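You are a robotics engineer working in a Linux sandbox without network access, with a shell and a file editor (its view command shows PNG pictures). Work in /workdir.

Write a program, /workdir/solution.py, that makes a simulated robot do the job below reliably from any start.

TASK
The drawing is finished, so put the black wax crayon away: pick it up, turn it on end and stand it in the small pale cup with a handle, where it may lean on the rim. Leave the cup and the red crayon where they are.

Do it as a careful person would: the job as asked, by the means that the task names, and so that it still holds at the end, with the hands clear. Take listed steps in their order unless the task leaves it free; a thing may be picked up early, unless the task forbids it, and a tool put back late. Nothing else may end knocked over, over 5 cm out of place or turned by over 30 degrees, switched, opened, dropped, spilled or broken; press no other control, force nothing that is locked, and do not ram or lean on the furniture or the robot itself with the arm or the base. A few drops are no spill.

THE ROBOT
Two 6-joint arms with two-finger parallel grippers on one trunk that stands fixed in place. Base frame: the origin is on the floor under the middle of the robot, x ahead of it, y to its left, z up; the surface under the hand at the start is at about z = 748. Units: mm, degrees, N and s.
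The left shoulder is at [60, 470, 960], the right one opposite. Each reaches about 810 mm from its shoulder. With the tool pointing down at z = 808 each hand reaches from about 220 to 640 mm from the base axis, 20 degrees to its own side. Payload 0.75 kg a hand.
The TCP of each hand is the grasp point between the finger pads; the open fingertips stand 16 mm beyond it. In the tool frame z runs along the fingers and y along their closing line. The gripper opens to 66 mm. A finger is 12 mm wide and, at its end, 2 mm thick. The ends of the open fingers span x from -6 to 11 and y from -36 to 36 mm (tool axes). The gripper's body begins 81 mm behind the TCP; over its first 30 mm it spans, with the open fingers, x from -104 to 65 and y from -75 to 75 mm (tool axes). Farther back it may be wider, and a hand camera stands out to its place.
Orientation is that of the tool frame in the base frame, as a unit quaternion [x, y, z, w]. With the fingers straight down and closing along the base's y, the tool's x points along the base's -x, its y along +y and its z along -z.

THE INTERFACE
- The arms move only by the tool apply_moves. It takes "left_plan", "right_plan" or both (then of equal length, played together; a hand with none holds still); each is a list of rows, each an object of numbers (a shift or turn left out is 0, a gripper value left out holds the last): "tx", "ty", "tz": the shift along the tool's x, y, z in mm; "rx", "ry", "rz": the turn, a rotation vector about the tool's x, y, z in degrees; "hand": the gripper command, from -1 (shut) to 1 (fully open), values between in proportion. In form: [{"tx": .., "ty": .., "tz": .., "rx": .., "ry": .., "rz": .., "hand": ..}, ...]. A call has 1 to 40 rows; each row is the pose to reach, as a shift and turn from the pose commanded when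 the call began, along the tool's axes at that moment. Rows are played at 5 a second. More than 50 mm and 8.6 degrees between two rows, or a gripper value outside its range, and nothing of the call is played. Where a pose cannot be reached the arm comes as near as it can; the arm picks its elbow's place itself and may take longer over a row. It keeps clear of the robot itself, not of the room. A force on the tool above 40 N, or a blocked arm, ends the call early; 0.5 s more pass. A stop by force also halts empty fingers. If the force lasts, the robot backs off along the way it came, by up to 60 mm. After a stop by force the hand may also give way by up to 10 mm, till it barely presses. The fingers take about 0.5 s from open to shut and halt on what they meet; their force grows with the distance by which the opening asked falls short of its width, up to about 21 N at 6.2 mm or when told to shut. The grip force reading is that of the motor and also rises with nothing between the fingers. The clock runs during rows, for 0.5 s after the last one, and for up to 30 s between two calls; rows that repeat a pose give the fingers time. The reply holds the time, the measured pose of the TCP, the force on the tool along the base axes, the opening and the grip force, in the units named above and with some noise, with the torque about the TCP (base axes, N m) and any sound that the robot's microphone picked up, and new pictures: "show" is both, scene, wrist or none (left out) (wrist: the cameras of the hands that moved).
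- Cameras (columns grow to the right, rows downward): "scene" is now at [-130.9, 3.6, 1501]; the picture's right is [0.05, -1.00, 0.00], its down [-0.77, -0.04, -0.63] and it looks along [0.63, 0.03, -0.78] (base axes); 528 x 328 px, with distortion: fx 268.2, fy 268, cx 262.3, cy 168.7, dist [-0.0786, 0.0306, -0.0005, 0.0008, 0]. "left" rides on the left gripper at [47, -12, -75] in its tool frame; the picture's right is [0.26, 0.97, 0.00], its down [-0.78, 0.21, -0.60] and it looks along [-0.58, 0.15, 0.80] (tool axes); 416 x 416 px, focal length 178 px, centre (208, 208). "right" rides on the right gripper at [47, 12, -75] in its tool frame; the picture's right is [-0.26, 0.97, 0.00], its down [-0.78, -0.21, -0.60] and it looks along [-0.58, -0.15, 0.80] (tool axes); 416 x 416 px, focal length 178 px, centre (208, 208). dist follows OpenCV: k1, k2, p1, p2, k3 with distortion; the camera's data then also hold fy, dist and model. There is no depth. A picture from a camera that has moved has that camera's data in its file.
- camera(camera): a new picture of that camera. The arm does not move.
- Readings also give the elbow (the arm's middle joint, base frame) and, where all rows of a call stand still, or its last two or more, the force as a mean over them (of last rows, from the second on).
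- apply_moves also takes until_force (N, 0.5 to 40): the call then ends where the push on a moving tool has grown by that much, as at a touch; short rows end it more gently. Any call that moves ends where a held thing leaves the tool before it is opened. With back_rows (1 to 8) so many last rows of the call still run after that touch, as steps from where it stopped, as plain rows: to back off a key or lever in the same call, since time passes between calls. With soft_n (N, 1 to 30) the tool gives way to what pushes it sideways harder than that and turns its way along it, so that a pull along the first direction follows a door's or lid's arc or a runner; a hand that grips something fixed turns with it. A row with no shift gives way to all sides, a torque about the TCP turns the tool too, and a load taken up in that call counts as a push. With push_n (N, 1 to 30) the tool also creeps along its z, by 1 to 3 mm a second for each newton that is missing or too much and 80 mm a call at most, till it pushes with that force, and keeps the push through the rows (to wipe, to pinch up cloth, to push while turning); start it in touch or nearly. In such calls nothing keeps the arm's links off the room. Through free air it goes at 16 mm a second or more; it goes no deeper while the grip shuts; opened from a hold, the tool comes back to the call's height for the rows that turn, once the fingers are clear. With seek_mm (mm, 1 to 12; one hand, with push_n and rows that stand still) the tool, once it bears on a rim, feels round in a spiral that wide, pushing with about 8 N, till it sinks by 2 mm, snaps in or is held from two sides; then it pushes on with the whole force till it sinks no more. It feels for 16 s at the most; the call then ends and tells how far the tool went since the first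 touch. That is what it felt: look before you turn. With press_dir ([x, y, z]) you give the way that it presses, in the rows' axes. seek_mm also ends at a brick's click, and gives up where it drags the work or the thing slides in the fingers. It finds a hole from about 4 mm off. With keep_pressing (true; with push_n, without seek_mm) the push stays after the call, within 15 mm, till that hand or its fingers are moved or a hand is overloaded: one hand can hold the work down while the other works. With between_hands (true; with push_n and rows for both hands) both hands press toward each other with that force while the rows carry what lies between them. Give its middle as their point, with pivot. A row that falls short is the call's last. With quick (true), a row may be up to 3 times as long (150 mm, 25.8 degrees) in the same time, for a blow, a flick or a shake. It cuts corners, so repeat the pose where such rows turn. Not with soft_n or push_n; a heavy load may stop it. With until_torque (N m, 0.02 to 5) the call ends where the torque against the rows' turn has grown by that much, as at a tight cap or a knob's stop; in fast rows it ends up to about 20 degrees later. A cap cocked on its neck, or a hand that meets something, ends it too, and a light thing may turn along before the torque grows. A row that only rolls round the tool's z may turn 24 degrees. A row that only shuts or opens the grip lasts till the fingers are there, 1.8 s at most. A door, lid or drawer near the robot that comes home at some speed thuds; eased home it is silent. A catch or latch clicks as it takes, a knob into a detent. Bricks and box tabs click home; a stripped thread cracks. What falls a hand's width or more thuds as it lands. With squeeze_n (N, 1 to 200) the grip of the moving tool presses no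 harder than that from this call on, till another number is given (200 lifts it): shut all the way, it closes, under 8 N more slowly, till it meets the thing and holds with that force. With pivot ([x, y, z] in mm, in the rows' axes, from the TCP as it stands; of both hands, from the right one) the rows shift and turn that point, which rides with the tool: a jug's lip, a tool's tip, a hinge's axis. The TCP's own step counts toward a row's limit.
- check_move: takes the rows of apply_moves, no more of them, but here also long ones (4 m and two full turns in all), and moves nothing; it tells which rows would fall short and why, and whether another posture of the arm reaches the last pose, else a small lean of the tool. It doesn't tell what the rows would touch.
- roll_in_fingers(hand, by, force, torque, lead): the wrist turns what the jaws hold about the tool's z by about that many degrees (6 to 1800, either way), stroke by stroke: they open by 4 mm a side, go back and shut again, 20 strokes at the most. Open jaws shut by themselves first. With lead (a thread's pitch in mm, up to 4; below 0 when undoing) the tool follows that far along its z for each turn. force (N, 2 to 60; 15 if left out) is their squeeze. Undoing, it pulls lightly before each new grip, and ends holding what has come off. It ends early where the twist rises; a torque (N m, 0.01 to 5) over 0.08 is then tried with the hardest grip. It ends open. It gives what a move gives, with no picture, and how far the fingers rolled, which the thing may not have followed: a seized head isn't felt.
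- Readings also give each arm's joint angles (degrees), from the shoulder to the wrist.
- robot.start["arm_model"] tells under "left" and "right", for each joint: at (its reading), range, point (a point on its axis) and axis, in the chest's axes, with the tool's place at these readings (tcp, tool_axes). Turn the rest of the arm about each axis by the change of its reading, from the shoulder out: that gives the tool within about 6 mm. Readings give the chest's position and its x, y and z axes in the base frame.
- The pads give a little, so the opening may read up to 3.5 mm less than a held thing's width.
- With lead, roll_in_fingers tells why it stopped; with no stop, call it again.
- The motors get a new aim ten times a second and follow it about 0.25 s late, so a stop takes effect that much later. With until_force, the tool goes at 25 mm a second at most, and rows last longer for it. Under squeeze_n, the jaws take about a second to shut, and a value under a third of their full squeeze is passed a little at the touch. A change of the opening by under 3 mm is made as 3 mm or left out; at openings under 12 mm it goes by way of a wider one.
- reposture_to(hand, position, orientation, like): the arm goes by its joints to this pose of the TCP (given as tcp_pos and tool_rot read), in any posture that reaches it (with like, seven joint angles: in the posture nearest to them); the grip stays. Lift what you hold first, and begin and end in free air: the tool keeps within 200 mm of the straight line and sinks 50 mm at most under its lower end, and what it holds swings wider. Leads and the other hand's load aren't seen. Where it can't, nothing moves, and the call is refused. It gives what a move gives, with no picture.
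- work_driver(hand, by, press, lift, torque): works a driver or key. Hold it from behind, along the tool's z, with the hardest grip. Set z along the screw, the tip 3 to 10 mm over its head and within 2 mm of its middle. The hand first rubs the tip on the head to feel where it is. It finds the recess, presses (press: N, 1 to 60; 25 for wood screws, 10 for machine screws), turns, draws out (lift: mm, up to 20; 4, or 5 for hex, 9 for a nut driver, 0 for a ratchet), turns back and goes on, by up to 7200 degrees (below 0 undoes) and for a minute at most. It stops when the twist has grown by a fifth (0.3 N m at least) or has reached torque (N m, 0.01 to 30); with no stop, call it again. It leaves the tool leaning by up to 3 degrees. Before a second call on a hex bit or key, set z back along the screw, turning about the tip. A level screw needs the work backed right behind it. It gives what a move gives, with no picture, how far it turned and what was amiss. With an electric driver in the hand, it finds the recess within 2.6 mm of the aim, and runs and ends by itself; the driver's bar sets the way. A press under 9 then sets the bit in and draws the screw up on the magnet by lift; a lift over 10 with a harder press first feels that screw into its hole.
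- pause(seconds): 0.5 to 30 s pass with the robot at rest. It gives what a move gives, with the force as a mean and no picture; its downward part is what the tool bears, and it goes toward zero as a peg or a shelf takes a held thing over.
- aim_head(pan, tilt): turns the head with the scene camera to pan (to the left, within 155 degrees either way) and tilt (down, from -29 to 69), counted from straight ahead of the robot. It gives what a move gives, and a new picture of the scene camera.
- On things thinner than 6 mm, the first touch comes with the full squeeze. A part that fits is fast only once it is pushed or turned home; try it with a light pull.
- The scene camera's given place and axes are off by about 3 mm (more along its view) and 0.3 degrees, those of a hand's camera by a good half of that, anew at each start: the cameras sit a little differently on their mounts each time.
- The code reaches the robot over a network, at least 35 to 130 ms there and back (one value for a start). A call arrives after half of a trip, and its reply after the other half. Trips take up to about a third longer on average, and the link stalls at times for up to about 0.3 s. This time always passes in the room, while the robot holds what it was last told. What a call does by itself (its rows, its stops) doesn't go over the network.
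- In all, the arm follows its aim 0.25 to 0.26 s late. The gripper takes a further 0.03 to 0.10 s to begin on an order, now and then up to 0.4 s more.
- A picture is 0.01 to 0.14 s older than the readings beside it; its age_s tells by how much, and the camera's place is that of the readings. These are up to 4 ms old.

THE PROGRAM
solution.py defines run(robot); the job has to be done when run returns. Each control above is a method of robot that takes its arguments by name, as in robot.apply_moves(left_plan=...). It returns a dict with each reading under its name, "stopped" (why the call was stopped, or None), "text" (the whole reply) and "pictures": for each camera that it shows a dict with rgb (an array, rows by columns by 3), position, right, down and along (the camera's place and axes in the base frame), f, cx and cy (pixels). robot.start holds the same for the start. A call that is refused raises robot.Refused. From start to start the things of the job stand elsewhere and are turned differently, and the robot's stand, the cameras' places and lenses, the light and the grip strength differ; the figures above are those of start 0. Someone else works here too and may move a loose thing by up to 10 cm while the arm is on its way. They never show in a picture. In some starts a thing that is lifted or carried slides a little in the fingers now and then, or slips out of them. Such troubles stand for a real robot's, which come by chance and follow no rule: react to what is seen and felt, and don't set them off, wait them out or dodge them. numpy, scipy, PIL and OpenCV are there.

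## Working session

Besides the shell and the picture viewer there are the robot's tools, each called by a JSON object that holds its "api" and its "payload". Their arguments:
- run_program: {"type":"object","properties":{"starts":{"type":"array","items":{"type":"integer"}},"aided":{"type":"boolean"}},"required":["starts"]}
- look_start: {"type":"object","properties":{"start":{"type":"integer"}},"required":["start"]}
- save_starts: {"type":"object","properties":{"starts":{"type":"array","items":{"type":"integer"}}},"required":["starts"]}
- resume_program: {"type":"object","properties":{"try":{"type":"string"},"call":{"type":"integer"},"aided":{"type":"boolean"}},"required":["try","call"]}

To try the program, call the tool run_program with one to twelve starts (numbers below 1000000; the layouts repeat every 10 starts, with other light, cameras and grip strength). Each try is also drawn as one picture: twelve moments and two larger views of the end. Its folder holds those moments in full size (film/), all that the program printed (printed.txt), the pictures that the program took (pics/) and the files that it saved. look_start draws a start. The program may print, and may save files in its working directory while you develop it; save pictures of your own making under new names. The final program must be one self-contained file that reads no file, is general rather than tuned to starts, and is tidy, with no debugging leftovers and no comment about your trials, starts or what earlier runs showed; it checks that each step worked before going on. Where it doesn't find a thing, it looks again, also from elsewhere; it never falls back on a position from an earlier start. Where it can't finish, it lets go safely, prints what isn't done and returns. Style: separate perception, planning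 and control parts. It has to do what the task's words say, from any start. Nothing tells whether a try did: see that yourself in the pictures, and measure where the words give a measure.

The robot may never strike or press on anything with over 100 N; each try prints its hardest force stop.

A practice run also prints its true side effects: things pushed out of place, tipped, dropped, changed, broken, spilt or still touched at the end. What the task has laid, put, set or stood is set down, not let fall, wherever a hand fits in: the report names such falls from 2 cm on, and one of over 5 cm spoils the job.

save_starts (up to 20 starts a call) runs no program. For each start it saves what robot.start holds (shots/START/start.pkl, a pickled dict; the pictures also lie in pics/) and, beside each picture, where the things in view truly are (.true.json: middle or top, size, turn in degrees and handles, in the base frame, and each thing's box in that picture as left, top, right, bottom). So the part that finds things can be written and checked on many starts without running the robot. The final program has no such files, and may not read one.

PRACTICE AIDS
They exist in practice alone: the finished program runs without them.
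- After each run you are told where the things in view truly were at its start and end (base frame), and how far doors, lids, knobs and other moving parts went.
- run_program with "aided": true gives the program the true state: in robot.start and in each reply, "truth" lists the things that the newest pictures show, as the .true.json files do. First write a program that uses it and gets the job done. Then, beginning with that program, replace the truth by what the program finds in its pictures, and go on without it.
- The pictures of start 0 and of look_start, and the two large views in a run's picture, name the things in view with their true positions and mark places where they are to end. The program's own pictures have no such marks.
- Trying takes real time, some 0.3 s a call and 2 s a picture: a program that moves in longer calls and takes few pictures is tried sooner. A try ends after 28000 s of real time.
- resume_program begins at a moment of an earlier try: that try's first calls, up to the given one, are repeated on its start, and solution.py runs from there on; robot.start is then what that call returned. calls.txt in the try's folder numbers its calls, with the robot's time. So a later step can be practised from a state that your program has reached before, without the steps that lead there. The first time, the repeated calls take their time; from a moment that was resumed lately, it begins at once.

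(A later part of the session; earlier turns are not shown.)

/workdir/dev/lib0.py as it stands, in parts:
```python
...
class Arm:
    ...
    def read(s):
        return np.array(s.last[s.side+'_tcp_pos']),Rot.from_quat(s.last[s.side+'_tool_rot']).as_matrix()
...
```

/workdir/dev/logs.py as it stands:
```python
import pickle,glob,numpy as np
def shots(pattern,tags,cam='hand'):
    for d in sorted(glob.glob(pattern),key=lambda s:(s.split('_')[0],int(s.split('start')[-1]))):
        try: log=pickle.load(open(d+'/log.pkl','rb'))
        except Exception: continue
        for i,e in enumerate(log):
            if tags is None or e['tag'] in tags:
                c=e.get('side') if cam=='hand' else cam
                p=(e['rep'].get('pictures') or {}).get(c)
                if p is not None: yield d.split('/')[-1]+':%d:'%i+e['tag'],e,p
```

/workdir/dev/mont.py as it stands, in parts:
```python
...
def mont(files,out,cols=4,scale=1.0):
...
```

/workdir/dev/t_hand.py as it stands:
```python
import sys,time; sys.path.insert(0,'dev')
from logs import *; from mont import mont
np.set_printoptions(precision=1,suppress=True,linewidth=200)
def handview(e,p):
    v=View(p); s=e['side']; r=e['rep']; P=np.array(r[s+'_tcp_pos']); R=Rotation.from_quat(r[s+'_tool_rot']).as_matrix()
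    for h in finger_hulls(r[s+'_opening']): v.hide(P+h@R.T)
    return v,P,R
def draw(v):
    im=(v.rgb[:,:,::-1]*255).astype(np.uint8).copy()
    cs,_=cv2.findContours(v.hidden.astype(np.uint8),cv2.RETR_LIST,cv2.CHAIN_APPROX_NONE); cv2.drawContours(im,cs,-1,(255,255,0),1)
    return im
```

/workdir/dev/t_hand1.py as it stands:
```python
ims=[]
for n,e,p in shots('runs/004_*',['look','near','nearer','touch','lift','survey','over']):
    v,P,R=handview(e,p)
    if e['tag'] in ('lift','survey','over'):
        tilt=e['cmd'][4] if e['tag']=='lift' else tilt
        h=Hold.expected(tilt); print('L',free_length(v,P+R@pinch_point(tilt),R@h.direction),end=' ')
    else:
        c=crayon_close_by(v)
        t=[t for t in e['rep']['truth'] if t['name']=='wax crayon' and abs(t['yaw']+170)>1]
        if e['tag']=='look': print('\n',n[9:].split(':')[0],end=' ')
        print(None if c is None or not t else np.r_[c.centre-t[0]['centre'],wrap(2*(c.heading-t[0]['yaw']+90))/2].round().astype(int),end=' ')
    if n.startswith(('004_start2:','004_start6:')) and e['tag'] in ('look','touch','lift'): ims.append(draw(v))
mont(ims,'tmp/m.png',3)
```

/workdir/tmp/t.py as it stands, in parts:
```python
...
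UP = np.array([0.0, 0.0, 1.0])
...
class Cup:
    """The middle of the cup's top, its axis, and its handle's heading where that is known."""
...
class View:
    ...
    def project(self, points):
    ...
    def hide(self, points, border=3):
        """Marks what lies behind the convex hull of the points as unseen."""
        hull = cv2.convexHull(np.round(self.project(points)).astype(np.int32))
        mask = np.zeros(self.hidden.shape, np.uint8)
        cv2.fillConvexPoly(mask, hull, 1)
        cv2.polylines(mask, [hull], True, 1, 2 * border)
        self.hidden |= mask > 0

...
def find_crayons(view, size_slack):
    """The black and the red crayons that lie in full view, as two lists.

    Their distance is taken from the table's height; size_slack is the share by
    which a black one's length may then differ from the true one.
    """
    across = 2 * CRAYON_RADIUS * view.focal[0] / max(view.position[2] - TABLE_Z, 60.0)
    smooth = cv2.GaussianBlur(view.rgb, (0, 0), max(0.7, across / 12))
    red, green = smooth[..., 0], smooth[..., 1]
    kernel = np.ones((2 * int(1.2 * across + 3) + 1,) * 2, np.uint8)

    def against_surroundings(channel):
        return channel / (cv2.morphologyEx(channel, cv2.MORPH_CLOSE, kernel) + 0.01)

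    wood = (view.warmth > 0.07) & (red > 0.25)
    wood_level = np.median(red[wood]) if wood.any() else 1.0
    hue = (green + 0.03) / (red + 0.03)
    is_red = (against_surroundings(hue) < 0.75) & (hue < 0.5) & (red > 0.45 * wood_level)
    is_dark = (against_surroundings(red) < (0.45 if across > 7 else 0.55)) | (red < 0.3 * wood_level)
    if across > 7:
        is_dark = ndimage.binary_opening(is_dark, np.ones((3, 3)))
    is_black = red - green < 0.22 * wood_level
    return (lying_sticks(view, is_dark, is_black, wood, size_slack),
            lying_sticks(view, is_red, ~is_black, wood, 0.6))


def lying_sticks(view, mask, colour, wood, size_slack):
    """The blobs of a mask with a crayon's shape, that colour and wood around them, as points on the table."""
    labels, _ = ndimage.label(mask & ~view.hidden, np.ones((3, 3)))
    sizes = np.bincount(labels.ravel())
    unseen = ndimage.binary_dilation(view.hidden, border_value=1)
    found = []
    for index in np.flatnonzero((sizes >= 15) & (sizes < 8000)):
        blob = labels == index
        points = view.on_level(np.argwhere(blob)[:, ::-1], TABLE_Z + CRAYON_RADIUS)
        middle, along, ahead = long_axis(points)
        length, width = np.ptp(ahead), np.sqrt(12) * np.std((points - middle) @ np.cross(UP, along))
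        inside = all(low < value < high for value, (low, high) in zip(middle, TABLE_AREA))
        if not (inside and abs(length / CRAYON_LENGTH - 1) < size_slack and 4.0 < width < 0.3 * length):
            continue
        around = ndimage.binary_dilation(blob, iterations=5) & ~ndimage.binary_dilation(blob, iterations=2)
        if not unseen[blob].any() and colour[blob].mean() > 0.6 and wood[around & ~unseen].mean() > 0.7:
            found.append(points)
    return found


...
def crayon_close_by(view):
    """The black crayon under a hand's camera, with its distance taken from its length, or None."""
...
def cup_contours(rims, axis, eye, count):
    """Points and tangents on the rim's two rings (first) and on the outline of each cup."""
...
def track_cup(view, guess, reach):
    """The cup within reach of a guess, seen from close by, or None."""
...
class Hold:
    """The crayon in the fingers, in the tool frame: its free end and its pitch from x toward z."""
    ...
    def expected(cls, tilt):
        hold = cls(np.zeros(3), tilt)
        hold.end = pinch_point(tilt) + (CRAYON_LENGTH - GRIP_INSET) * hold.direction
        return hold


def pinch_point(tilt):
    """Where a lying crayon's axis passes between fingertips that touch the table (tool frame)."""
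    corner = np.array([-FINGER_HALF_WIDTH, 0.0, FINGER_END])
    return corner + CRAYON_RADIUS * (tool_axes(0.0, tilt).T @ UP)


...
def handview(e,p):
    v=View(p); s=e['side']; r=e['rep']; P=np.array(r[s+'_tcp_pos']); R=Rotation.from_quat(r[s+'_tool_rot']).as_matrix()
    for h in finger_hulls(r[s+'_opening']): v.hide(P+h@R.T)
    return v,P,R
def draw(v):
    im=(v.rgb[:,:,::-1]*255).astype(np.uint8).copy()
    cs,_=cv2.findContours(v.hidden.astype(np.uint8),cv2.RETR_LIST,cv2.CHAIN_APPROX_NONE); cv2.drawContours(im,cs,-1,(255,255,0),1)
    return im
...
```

View /workdir/tmp/m.png

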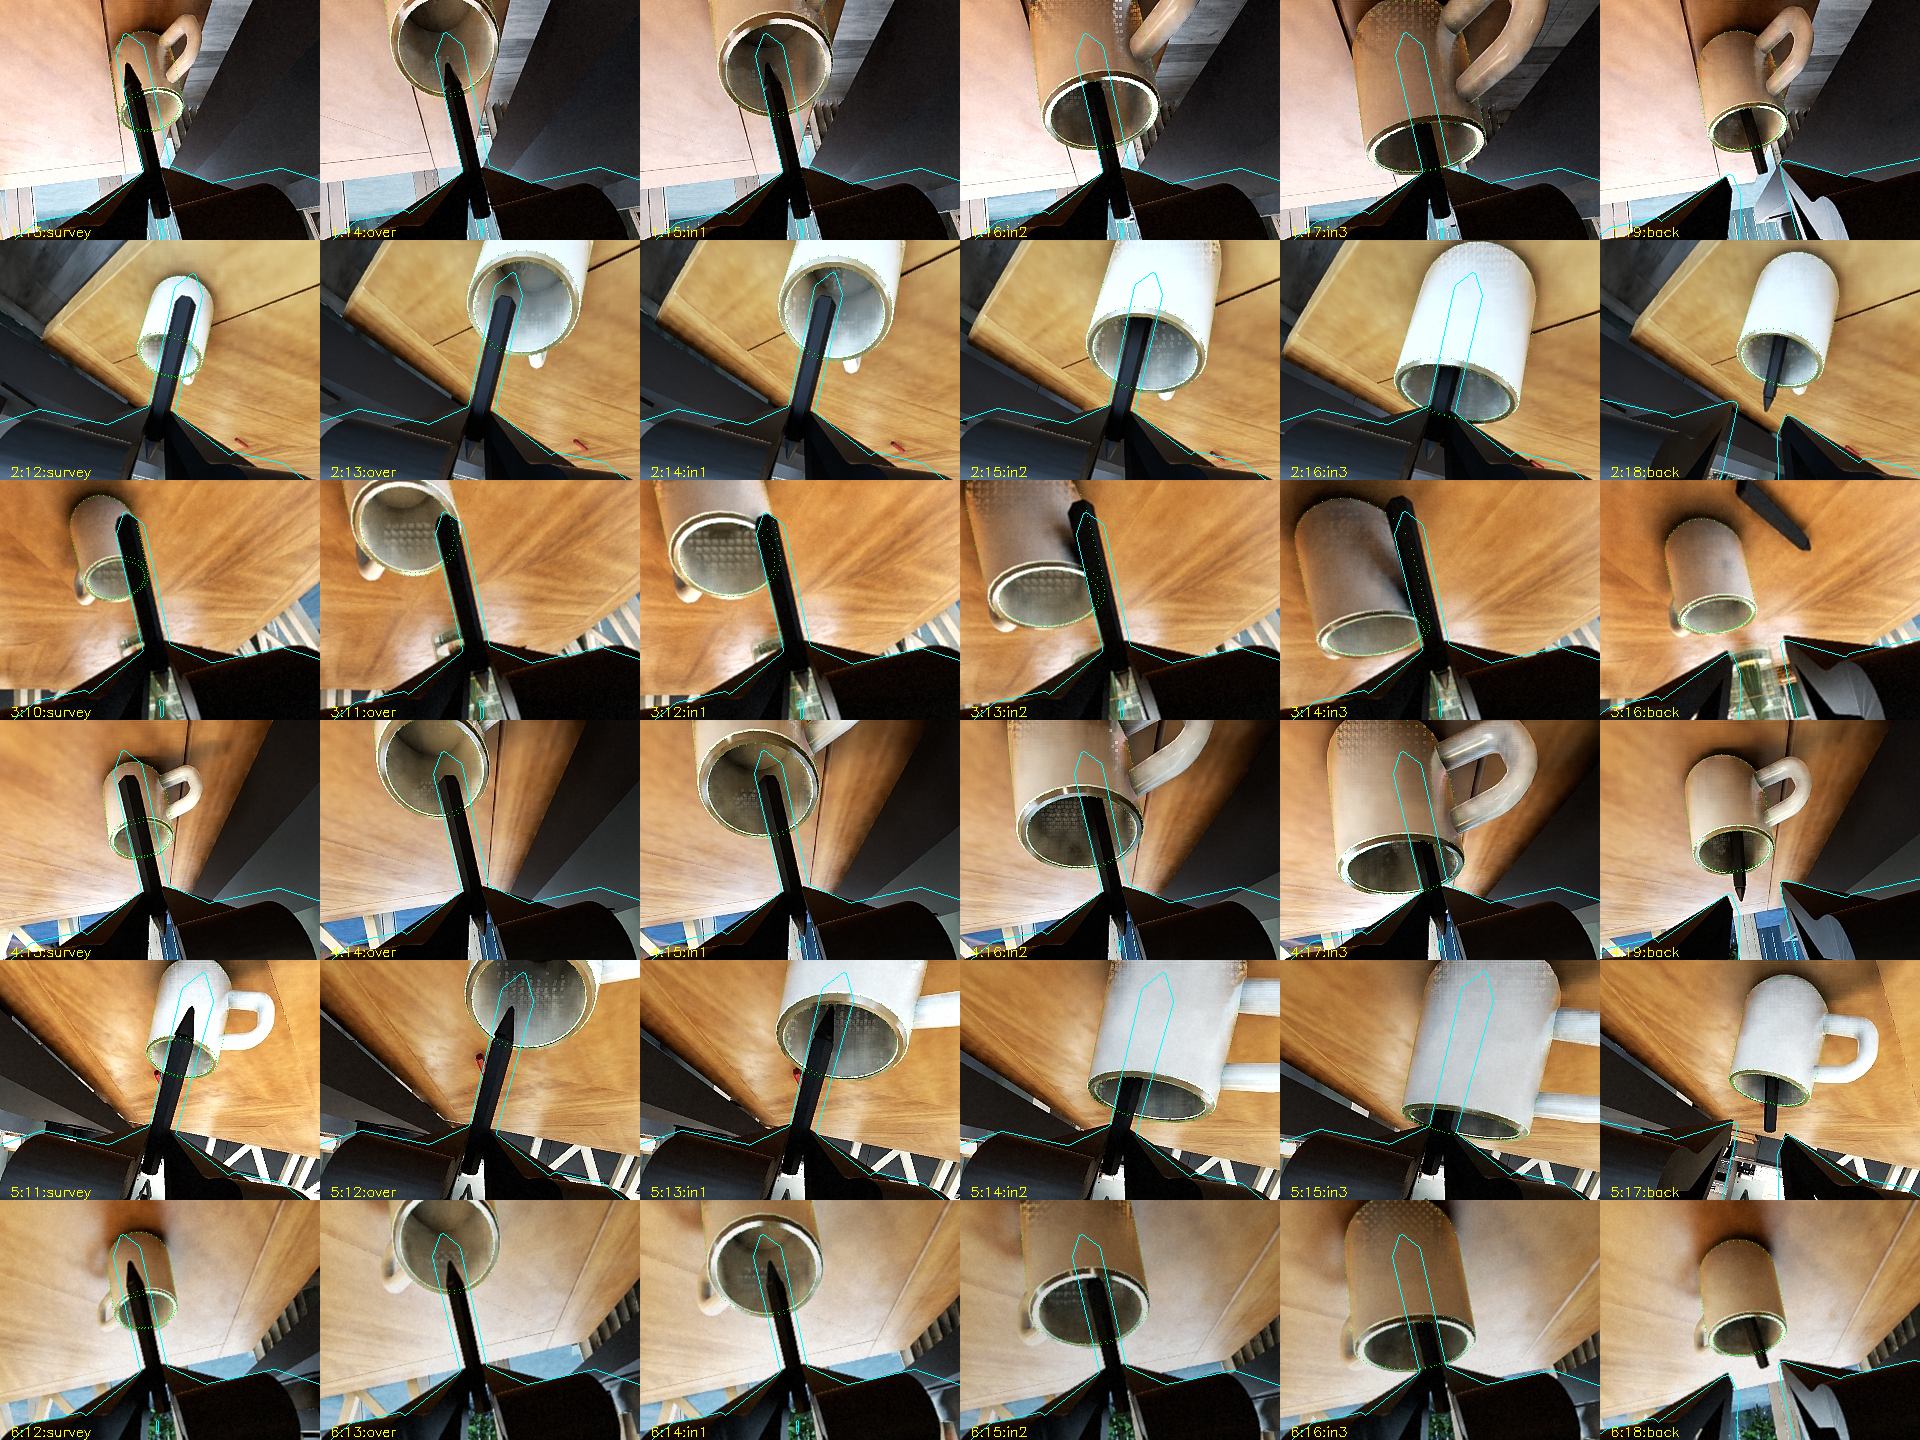

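```bash
cd /workdir; cat > dev/t_cup2.py <<'EOF'
ims=[]
want=['8:23:survey','8:24:over','10:19:survey','10:20:over','7:15:over','2:14:in1','12:20:in3','1:16:in2']
for n,e,p in shots('runs/004_*',['lift','survey','over','in1','in2','in3','back']):
    v,P,R=handview(e,p)
    if e['tag']=='lift': tilt=e['cmd'][4]; cup=None; continue
    T=[t for t in e['rep']['truth'] if 'top' in t]
    if T: true=np.array([*T[0]['top'][:2],806.])
    if n[9:] not in want: continue
    h=Hold.expected(tilt)
    pin=pinch_point(tilt)
    pts=np.array([pin+d*h.direction+o for d in (-14,72) for o in np.r_[np.eye(3),-np.eye(3)]*6.5])
    v.hide(P+pts@R.T,2)
    got=track_cup(v,Cup(true,UP),45 if e['tag']=='survey' else 20)
    im=cv2.resize((v.rgb[:,:,::-1]*255).astype(np.uint8),None,fx=3,fy=3,interpolation=cv2.INTER_CUBIC)
    pts,_=cup_contours(got.rim[None],got.axis,v.position,48)
    q=v.project(pts[0])
    for x,y in np.round(q*3+1).astype(int): cv2.circle(im,(int(x),int(y)),1,(0,255,0),-1)
    c=(q[:96].mean(0)*3).astype(int); x0=np.clip(c[0]-240,0,1248-480); y0=np.clip(c[1]-300,0,1248-480)
    im=im[y0:y0+480,x0:x0+480].copy(); cv2.putText(im,n[9:],(5,470),0,0.6,(0,255,255),1); ims.append(im)
mont(ims,'tmp/m.png',4)
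EOF
cat dev/p0_head.py dev/p1_see.py dev/p2_plan.py dev/t_hand.py dev/t_cup2.py > tmp/t.py; python3 tmp/t.py
```

```text
(no output)
```

View /workdir/tmp/m.png

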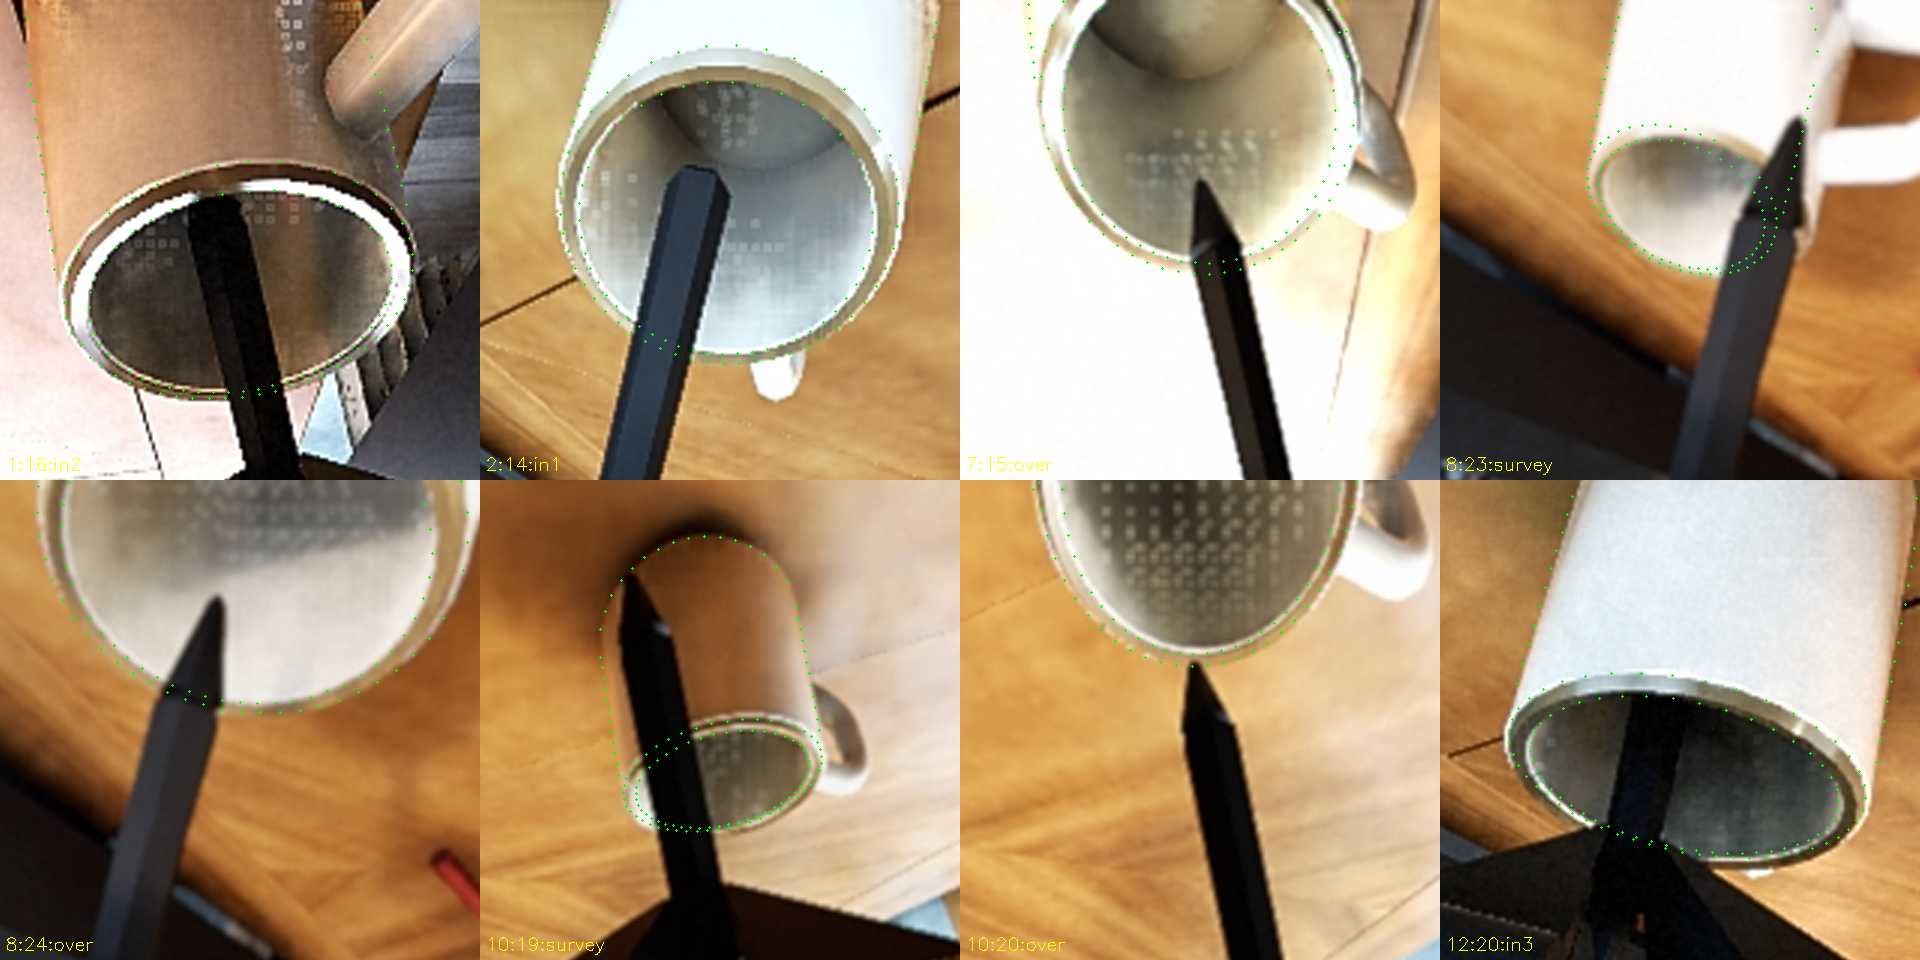

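```bash
cd /workdir; cat dev/e4.py | tail -40; head -c 2500 runs/006_start0/printed.txt; echo; head -c 1500 runs/005_start0/printed.txt; python3 - <<'EOF'
import json
for s in range(10):
    T=json.load(open(f'shots/{s}/pics/000_scene.true.json'))['things']
    print(s,[(t['name'][:6],t.get('centre',t.get('top'))[:2],t['yaw']) for t in T if t['name']=='wax crayon' or 'top' in t])
EOF
```

```text
            s.cp,s.cR=part[-1,:3],A[-1]
            if s.reply['stopped']: print('STOP',s.reply['stopped']); s.cp,s.cR=s.position,s.axes; break
        s.pose=replace(poses[-1],position=s.cp)
        rep=s.reply
        LOG.append(dict(tag=tag,side=s.side,rep=dict(rep)))
        LOG[-1]['cmd']=s.pose.as_row(); s.see(); note(tag,rep['time_s'],s.pose.as_row(),'err',s.position-s.cp,np.degrees(Rotation.from_matrix(s.axes@s.cR.T).as_rotvec()),'F',rep[s.side+'_wrist_force'],'q',rep[s.side+'_joint angles'],rep[s.side+'_opening'],rep[s.side+'_grasp_force'],[l for l in rep['text'].split('\n') if 'sound' in l or 'heard' in l])
    def see(s):
        for t in s.reply.get('truth') or []:
            if t['name']=='espresso cup' and 'top' in t: W['cup']=Cup(np.array([*t['top'][:2],806.]),t['yaw'])
            if t['name']=='wax crayon':
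                c=Crayon(np.array(t['centre']),t['yaw']-90.)
                if abs(t['yaw']+170)<1.5 and t['tilt']==0: W['red']=[c]
                else: W['black']=c; W['raw']=t
    def reach(s,pose,tag,**kw):
        s.follow([replace(pose,position=s.cp+pose.position-s.position,heading=s.pose.heading+wrap(pose.heading-s.pose.heading))],tag,**kw)
def run(robot):
    LOG.append(dict(tag='start',rep=dict(robot.start)))
    try: job(robot)
    finally: pickle.dump(LOG,open('log.pkl','wb'))


def job(robot):
    L,R=Arm(robot,'left'),Arm(robot,'right')
    L.pose.heading%=360; R.pose.heading%=360
    robot.aim_head(pan=0,tilt=55)
    R.follow([Pose(np.array([350,-120,880.]),180.,0.)],'pos',opening=36)
    L.follow([Pose(np.array([340,90,930.]),90.,-50.)],'side',show='both')
    R.follow([Pose(np.array([350,-120,880.]),90.,0.)],'pos')
    L.follow([L.pose],'front',show='both')
    R.follow([Pose(np.array([300,-120,880.]),90.,0.)],'pos')
    for x in (280,250,230,215,200,185):
      for tilt in (0,15,28):
        p=Pose(np.array([x,-120,765.]),90.,tilt)
        rows=sample_path([R.pose,p.at_height(880),p])[1:]
        A=tool_axes(rows[:,3],rows[:,4]); t=(rows[:,:3]-R.cp)@R.cR; r=Rotation.from_matrix(R.cR.T@A).as_rotvec(degrees=True)
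        plan=[dict(zip(('tx','ty','tz','rx','ry','rz'),map(float,v))) for v in np.c_[t,r]]
        rep=robot.check_move(right_plan=plan)
        note(x,tilt,len(plan),rep['text'][:400].replace('\n',' | '), list(rep))
    R.follow([Pose(np.array([260,-120,860.]),180.,20.)],'deck',show='both',opening=66)
    R.follow([Pose(np.array([300,-120,860.]),180.,55.)],'deck',show='both')

0 [('wax cr', [301.0, -27.0], 77.0), ('espres', [415.0, 116.0], 92.0), ('wax cr', [340.0, -318.0], -170.0)]
1 [('wax cr', [376.0, -103.0], 47.0), ('espres', [248.0, 45.0], -120.0), ('wax cr', [343.0, -301.0], -170.0)]
2 [('wax cr', [457.0, 59.0], -11.0), ('espres', [387.0, 352.0], -103.0)]
3 [('wax cr', [307.0, -81.0], -111.0), ('espres', [458.0, -12.0], -63.0), ('wax cr', [471.0, -251.0], -170.0)]
4 [('wax cr', [330.0, -246.0], -69.0), ('espres', [277.0, 10.0], -150.0), ('wax cr', [340.0, -328.0], -170.0)]
5 [('wax cr', [270.0, 131.0], 34.0), ('espres', [376.0, 91.0], 24.0), ('wax cr', [340.0, -92.0], -170.0)]
6 [('wax cr', [269.0, -49.0], 60.0), ('espres', [403.0, 84.0], 22.0), ('wax cr', [390.0, -165.0], -170.0)]
7 [('wax cr', [384.0, -207.0], 124.0), ('espres', [286.0, 110.0], 147.0), ('wax cr', [340.0, -293.0], -170.0)]
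8 [('wax cr', [375.0, 50.0], -135.0), ('espres', [356.0, 210.0], -19.0), ('wax cr', [340.0, -52.0], -170.0)]
9 [('wax cr', [306.0, -14.0], -14.0), ('espres', [328.0, 117.0], -92.0), ('wax cr', [309.0, -301.0], -170.0)]
```

```bash
cd /workdir; cut -c1-700 runs/006_start0/trace.txt | head -30; python3 - <<'EOF'
import pickle
log=pickle.load(open('runs/004_start1/log.pkl','rb'))
r=log[13]['rep']; print([k for k in r]); print(r['text'][:1500]); print({k:v for k,v in r['pictures']['right'].items() if k!='rgb'})
EOF
```

```text
pos 3.0 [ 350. -120.  880.  180.    0.] err [0.5 0.9 7.5] [ 0.5 -0.5  0.1] F [1.8, 3.3, 6.1] q [50.4, 24.5, 0.0, 89.3, 0.0, 65.5, 50.2] 36.1 0.1 []
side 7.1 [340.  90. 930.  90. -50.] err [-1.8  1.   2.5] [ 0.1 -0.4  0.2] F [-11.9, 6.9, 1.7] q [39.2, 11.5, 0.0, 115.6, 69.6, 38.9, -102.8] 66.1 0.1 []
pos 10.8 [ 350. -120.  880.   90.    0.] err [0.8 0.2 4.5] [ 0.2 -0.4  0.3] F [-4.4, -5.5, 1.9] q [50.4, 24.8, 0.0, 89.4, -0.1, 65.2, 140.1] 36.1 0.1 []
front 11.9 [340.  90. 930.  90. -50.] err [-0.7  0.8  2.9] [-0.  -0.5  0.1] F [-6.9, 2.9, 1.8] q [39.2, 11.6, 0.0, 115.4, 69.7, 39.0, -103.0] 66.1 0.1 []
pos 13.2 [ 300. -120.  880.   90.    0.] err [ 1.1 -1.6 -7.8] [-1.1  0.5  0.2] F [11.7, 14.9, -2.5] q [55.4, 21.5, 0.0, 97.5, -0.2, 62.2, 145.4] 36.1 0.0 []
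280 0 5 every row is in reach ['stopped', 'text', 'every row is in reach', 'truth', 'pictures']
280 15 7 every row is in reach ['stopped', 'text', 'every row is in reach', 'truth', 'pictures']
280 28 9 every row is in reach ['stopped', 'text', 'every row is in reach', 'truth', 'pictures']
250 0 6 every row is in reach ['stopped', 'text', 'every row is in reach', 'truth', 'pictures']
250 15 7 every row is in reach ['stopped', 'text', 'every row is in reach', 'truth', 'pictures']
250 28 9 every row is in reach ['stopped', 'text', 'every row is in reach', 'truth', 'pictures']
230 0 7 every row is in reach ['stopped', 'text', 'every row is in reach', 'truth', 'pictures']
230 15 7 every row is in reach ['stopped', 'text', 'every row is in reach', 'truth', 'pictures']
230 28 9 right hand would fall short: row 9 (row 9: the arm would meet the robot's body; short by 10.0 mm and 0.0 degrees; no clear posture reaches the last pose from here; it does with the tool turned by [0.0, 13.0, 7.0] degrees about the base axes) ['stopped', 'text', 'right hand would fall short', 'truth', 'pictures']
215 0 7 right hand would fall short: row 6, 7 (row 6: the arm would meet the robot's body; short by 4.0 mm and 0.0 degrees; no clear posture reaches the last pose from here; it does with the tool turned by [0.0, 15.0, 0.0] degrees about the base axes) ['stopped', 'text', 'right hand would fall short', 'truth', 'pictures']
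215 15 7 right hand would fall short: row 6, 7 (row 6: the arm would meet the robot's body; short by 10.0 mm and 0.0 degrees; no clear posture reaches the last pose from here; it does with the tool turned by [0.0, 14.0, 4.0] degrees about the base axes) ['stopped', 'text', 'right hand would fall short', 'truth', 'pictures']
215 28 9 right hand would fall short: row 8, 9 (row 8: the arm would meet the robot's body; short by 18.0 mm and 0.0 degrees; no clear posture reaches the last pose from here; it does with the tool turned by [0.0, 13.0, 7.0] degrees about the base axes) ['stopped', 'text', 'right hand would fall short', 'truth', 'pictures']
200 0 8 right hand would fall short: row 6, 7, 8 (row 6: the arm would meet the robot's body; short by 8.0 mm and 0.0 degrees; no clear posture reaches the last pose from here; it does with the tool turned by [0.0, 30.0, 0.0] degrees about the base axes) ['stopped', 'text', 'right hand would fall short', 'truth', 'pictures']
200 15 8 right hand would fall short: row 6, 7, 8 (row 6: the arm would meet the robot's body; short by 11.0 mm and 0.0 degrees; no clear posture reaches the last pose from here; it does with the tool turned by [0.0, 29.0, 8.0] degrees about the base axes) ['stopped', 'text', 'right hand would fall short', 'truth', 'pictures']
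200 28 9 right hand would fall short: row 7, 8, 9 (row 7: the arm would meet the robot's body; short by 12.0 mm and 0.0 degrees; no clear posture reaches the last pose from here; it does with the tool turned by [0.0, 26.0, 15.0] degrees about the base axes) ['stopped', 'text', 'right hand would fall short', 'truth', 'pictures']
185 0 8 right hand would fall short: row 6, 7, 8 (row 6: the arm would meet the robot's body; short by 25.0 mm and 0.0 degrees; no clear posture reaches the last pose from here) ['stopped', 'text', 'right hand would fall short', 'truth', 'pictures']
185 15 8 right hand would fall short: row 6, 7, 8 (row 6: the arm would meet the robot's body; short by 25.0 mm and 0.0 degrees; no clear posture reaches the last pose from here) ['stopped', 'text', 'right hand would fall short', 'truth', 'pictures']
185 28 9 right hand would fall short: row 7, 8, 9 (row 7: the arm would meet the robot's body; short by 25.0 mm and 0.0 degrees; no clear posture reaches the last pose from here) ['stopped', 'text', 'right hand would fall short', 'truth', 'pictures']
deck 19.9 [ 260. -120.  860.  180.   20.] err [ 0.7 -1.5  2.6] [ 0.5 -0.4 -0.3] F [-9.2, -12.4, 0.4] q [52.3, 25.1, 0.0, 96.1, 16.6, 71.4, 45.5] 66.1 0.0 []
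deck 22.0 [ 300. -120.  860.  180.   55.] err [-0.4  0.6  3. ] [ 0.2 -0.4  0.3] F [-17.6, -14.4, 2.6] q [41.1, 48.9, 0.0, 67.5, 33.9, 107.1, 37.6] 66.1 0.1 []
['stopped', 'text', 'time_s', 'left_tcp_pos', 'left_tool_rot', 'left_wrist_force', 'left_mean force', 'left_wrist_torque', 'left_opening', 'left_grasp_force', 'left_joint angles', 'left_elbow', 'right_tcp_pos', 'right_tool_rot', 'right_wrist_force', 'right_mean force', 'right_wrist_torque', 'right_opening', 'right_grasp_force', 'right_joint angles', 'right_elbow', "right joints allow a turn about the tool's z of", 'chest position', 'chest axes', 'head pan, tilt', 'truth', 'pictures']
time_s: 24.8
left_tcp_pos: [318.8, 433.7, 997.0]
left_tool_rot: [-0.001, 1.0, -0.007, -0.004]
left_wrist_force: [4.8, -0.9, -0.6]
left_mean force: [4.61, -1.01, -0.14]
left_wrist_torque: [0.05, 0.07, 0.03]
left_opening: 65.9
left_grasp_force: 0.0
left_joint angles: [7.3, -16.7, 0.0, 119.8, 0.9, 77.4, 7.1]
left_elbow: [30.9, 474.0, 1264.0]
right_tcp_pos: [268.0, -14.7, 899.4]
right_tool_rot: [0.752, -0.527, -0.322, -0.231]
right_wrist_force: [-10.0, -10.8, 2.7]
right_mean force: [-9.69, -10.68, 2.05]
right_wrist_torque: [-0.08, -0.38, -0.22]
right_opening: 9.6
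right_grasp_force: 33.7
right_joint angles: [51.2, 22.1, 0.0, 104.6, 62.5, 44.1, -102.6]
right_elbow: [165.0, -339.1, 1216.0]
right joints allow a turn about the tool's z of: [270.0, -70.0]
chest position: [0.0, -0.1, 960.0]
chest axes: [[1.0, 0.0, 0.0], [0.0, 1.0, 0.0], [0.0, 0.0, 1.0]]
head pan, tilt: [7.7, 53.8]
{'position': array([ 286.8, -101. ,  916.9]), 'right': array([-0.9708, -0.1617,  0.1775]), 'down': array([0.1519, 0.1591, 0.9755]), 'along': array([-0.1859,  0.9739, -0.1299]), 'f': 178.5, 'cx': 208.0, 'cy': 208.0, 'age_s': 0.029}
```

```bash
cd /workdir; cat > dev/t_hand2.py <<'EOF'
ims=[]
for n,e,p in shots('runs/004_*',['look','near','nearer','touch']):
    v,P,R=handview(e,p)
    c=crayon_close_by(v)
    if c is None:
        im=draw(v); cv2.putText(im,n[9:],(5,410),0,0.5,(0,255,255),1); ims.append(im)
print(len(ims)); mont(ims[:12],'tmp/m.png',4)
EOF
cat dev/p0_head.py dev/p1_see.py dev/p2_plan.py dev/t_hand.py dev/t_hand2.py > tmp/t.py; python3 tmp/t.py
```

```text
6
```

View /workdir/tmp/m.png

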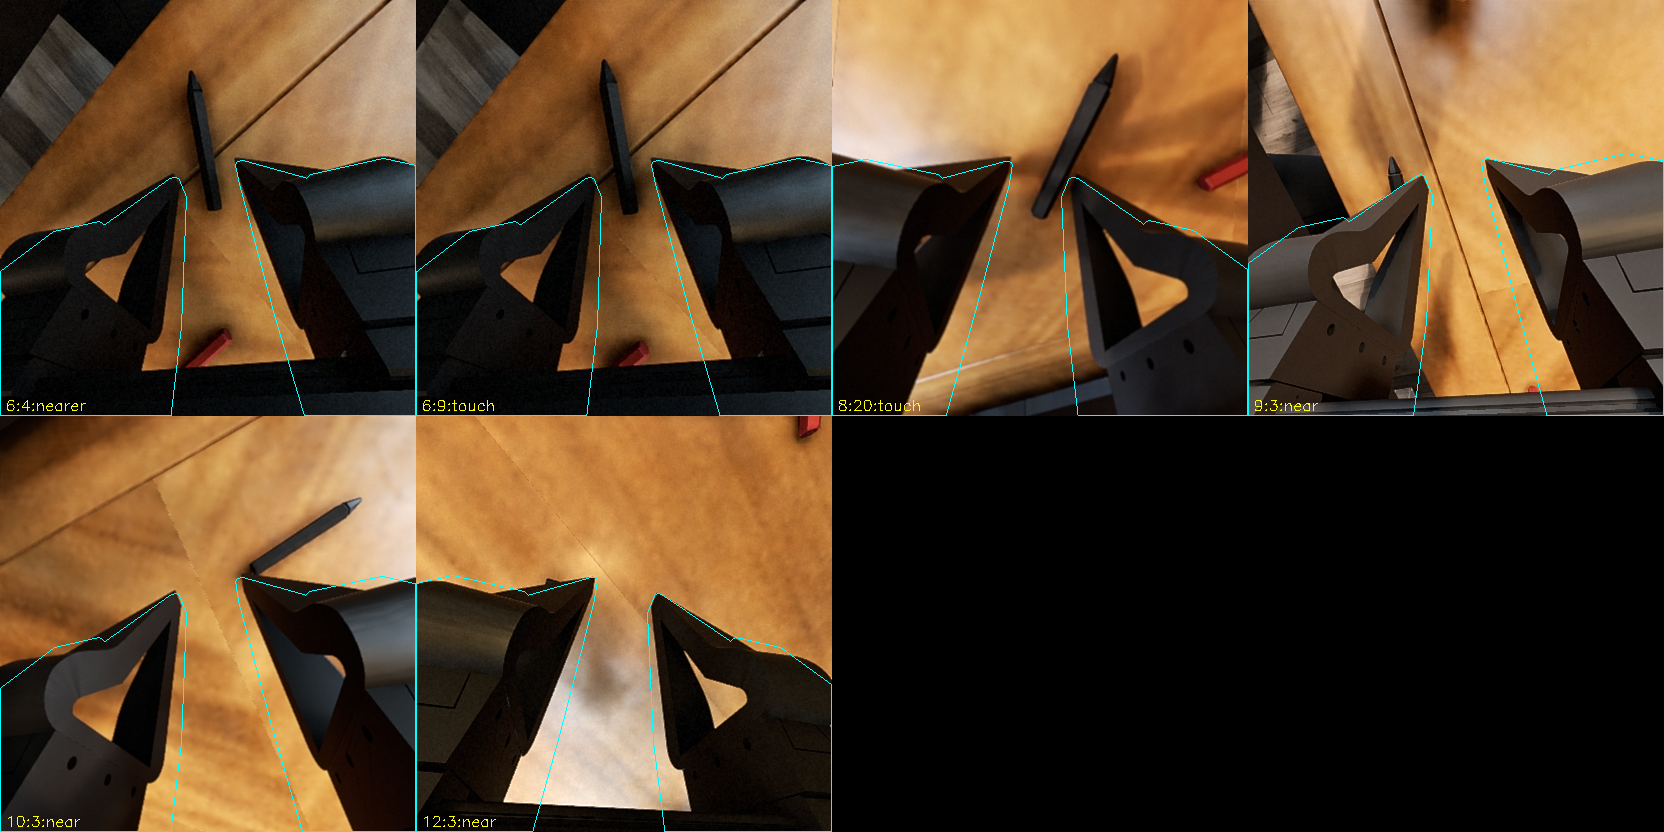

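```bash
cd /workdir; cat > dev/t_fing.py <<'EOF'
def finger_hulls(opening):
    blade = [(-6, 0, 16), (6, 0, 16), (-6, 2, 16), (6, 2, 16),
             (-15, 0, -48), (16, 0, -48), (-15, 26, -27), (16, 26, -27)]
    root = [(x, y, z) for x in (-15, 18) for y, z in ((2, -48), (18, -28), (34, -28), (44, -48), (44, -72), (6, -72))]
    return [(np.array(part, float) + (0, opening / 2, 0)) * (1, side, 1) for part in (blade, root) for side in (-1, 1)]
ims=[]
for n,e,p in shots('runs/004_*',['look','nearer','lift','back']):
    if n[9:].split(':')[0] in ('1','2','7'):
        v,P,R=handview(e,p); v.rgb=v.rgb**0.6
        ims.append(draw(v))
mont(ims[:12],'tmp/m.png',4)
EOF
cat dev/p0_head.py dev/p1_see.py dev/p2_plan.py dev/t_hand.py dev/t_fing.py > tmp/t.py; python3 tmp/t.py
```

```text
(no output)
```

View /workdir/tmp/m.png

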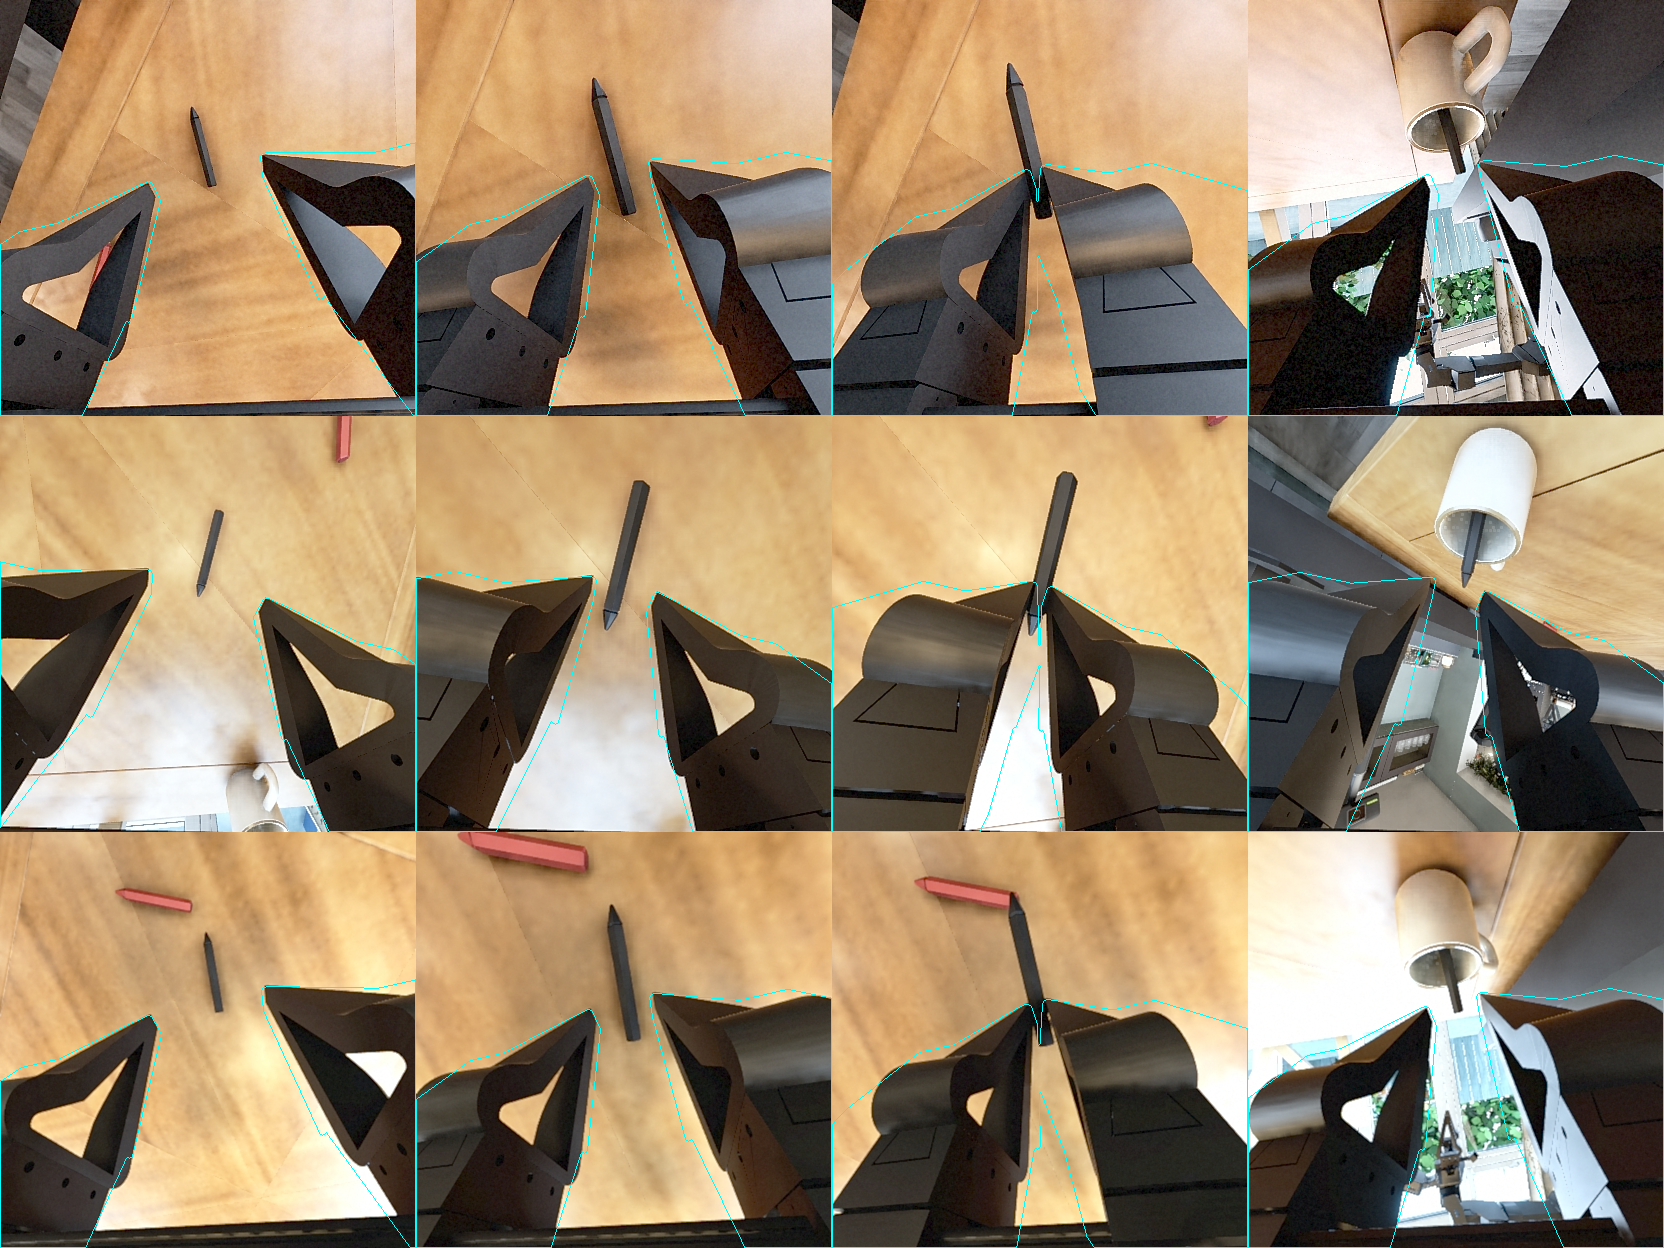

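```bash
cd /workdir; python3 - <<'EOF'
s=open('dev/p1_see.py').read()
a=s.index('    blade = [(-6, 0, 16)'); b=s.index('    return [(np.array(part, float)')
s=s[:a]+'''    blade = [(-6, 0, 16), (6, 0, 16), (-6, 2, 16), (6, 2, 16),
             (-15, 0, -48), (16, 0, -48), (-15, 26, -27), (16, 26, -27)]
    root = [(x, y, z) for x in (-15, 18) for y, z in ((2, -48), (18, -28), (34, -28), (44, -48), (44, -72), (6, -72))]
'''+s[b:]
s=s.replace('''    wood = (view.warmth > 0.07) & (red > 0.25)
    wood_level = np.median(red[wood]) if wood.any() else 1.0
''','''    warm = view.warmth > 0.07
    wood_level = np.median(np.r_[red[warm & (red > 0.25)], 1.0])
    wood = warm & (red > 0.3 * wood_level)
''')
s=s.replace('''    if across > 7:
        is_dark = ndimage.binary_opening(is_dark, np.ones((3, 3)))
    is_black = red - green < 0.22 * wood_level
''','''    if across > 7:
        is_dark = without_threads(is_dark & (red - green < 0.45 * red + 0.02), int(across / 3))
    is_black = red - green < 0.22 * wood_level
''')
s=s.replace('''def lying_sticks(''','''def without_threads(mask, width):
    """The mask without what is thinner than the width, such as the table's grooves; short points stay."""
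    core = ndimage.binary_opening(mask, np.ones((width, width)))
    return ndimage.binary_dilation(core, iterations=width, mask=mask)


def lying_sticks(''')
open('dev/p1_see.py','w').write(s)
EOF
cat dev/p0_head.py dev/p1_see.py dev/p2_plan.py dev/t_hand.py dev/t_hand1.py > tmp/t.py; python3 tmp/t.py | sed 's/L [^ ]* //g'; cat dev/p0_head.py dev/p1_see.py dev/t_scene.py > tmp/t.py; python3 tmp/t.py
```

```text
 1 [-1 -4  1  2] [ 0 -4  1  1] [ 0 -3  1  2] [ 0 -4  1  2] 
 2 [ 1 -2  4 -2] [ 3  1  4 -1] [ 3  1  4 -1] [ 4  1  4 -1] 
 3 [-4  6 18  3] [ 0  3 17  2] [ 2  2 18  3] [ 1  3 20  3] 
 4 [-2 11 -3 -3] [-2  8 -4 -2] [-1  6 -4 -3] [-3  6 -1 -2] 
 5 [-8 -3  2  1] [-7 -2 -1  2] [-6 -2 -1  2] [-6 -2 -1  1] 
 6 [-3  3  0 -2] [-2  1 -1 -3] None None 
 7 [-2  5 -7 -3] [-2  3 -7 -3] [-2  3 -6 -3] [-2  3 -6 -3] 
 8 [ 1 -6  0 -2] [-1 -7  1 -2] [-1 -7  1 -2] [-1 -7  2 -3] 
 8 [ 1 -6  0 -2] [-1 -7  1 -2] [-1 -8  1 -2] None 
 9 [ 0 -7 -7 -3] None 
 10 [-1 -5 -5 -3] None 
 10 None None None None 
 11 [-2 -3  1  2] [-1 -3  1  2] [-1 -3  1  2] [-1 -3  1  2] 
 12 [ 1 -1  2 -2] None 
 12 [ 1 -2  0 -1] [ 2  1  0 -1] [ 3  2  0 -1] [ 3  2  0 -1] 7 cup [ 1. -7.] -2 [43. 27.] [32.  2.] black [(array([  -1.1, -332.5]), -37), (array([-3.3, -0.3]), 0)] red 1 0.31
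14 cup [-1.  6.] -5 [46. 33.] [24.  1.] black [(array([237.5, 171.5]), 70), (array([240.4, 300.9]), 69), (array([-2.5,  6.7]), 0)] red 1 0.35
18 cup [-1. -5.] 4 [44. 37.] [21.  1.] black [(array([-8.6, -3.2]), -2)] red 0 0.37
35 cup [7. 6.] 1 [51. 41.] [35.  2.] black [(array([ 303.8, -128.3]), -43), (array([5.2, 5.1]), 1)] red 1 0.38
54 cup [2. 0.] -5 [50. 33.] [47.  2.] black [(array([219. , 136.8]), 68), (array([-0.5, -2.2]), 1)] red 1 0.36
62 cup [ 191. -305.] -52 [31. 31.] [8. 3.] black [(array([-4.7, -1.1]), 0)] red 1 0.3
64 cup [3. 1.] -5 [53. 31.] [42.  1.] black [(array([222.9, 158.9]), 69), (array([225.5, 285.6]), 69), (array([-0.9, -1.1]), 1)] red 1 0.31
72 cup [ 204. -469.] 148 [32. 30.] [12.  4.] black [(array([-11.9,  -5.7]), -2)] red 1 0.28
[  7.4 -13.3] [35.6 71.1] [14.2 -0.9] [62.7 57.9]
[29.2 30.9 31.5 35.1 37.6 38.4 38.7 39.1] [36.6 36.7 36.9 36.9 37.8 37.9 39.5 40.6]
```

```bash
cd /workdir; cat > dev/t_dbg.py <<'EOF'
ims=[]
_ls=lying_sticks
def lying_sticks(view,mask,colour,wood,s):
    ims.append(np.dstack([mask*255,wood*100,colour*100]).astype(np.uint8)); return _ls(view,mask,colour,wood,s)
for n,e,p in shots('runs/004_start6',['nearer']):
    v,P,R=handview(e,p); print(crayon_close_by(v)); ims.append(draw(v))
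    print((v.rgb[165,180:240:2]*255).astype(int).T)
mont(ims,'tmp/m.png',3,1.5)
EOF
cat dev/p0_head.py dev/p1_see.py dev/p2_plan.py dev/t_hand.py dev/t_dbg.py > tmp/t.py; python3 tmp/t.py
```

```text
None
[[ 94  96  97  88  81  60  57  42  48  68   7   4   5  12  29  24  27  32  74  86  91 105 118 127 124 132 126 127  31  14]
 [ 59  63  64  53  50  33  32  21  25  46   0   4   6  15  31  29  30  27  57  61  62  77  84  91  90  93  93  96  15   7]
 [ 26  28  32  26  25  11  13   1   6  29   0   4   6  15  33  33  31  27  36  34  30  43  46  52  50  54  52  61   0   2]]
```

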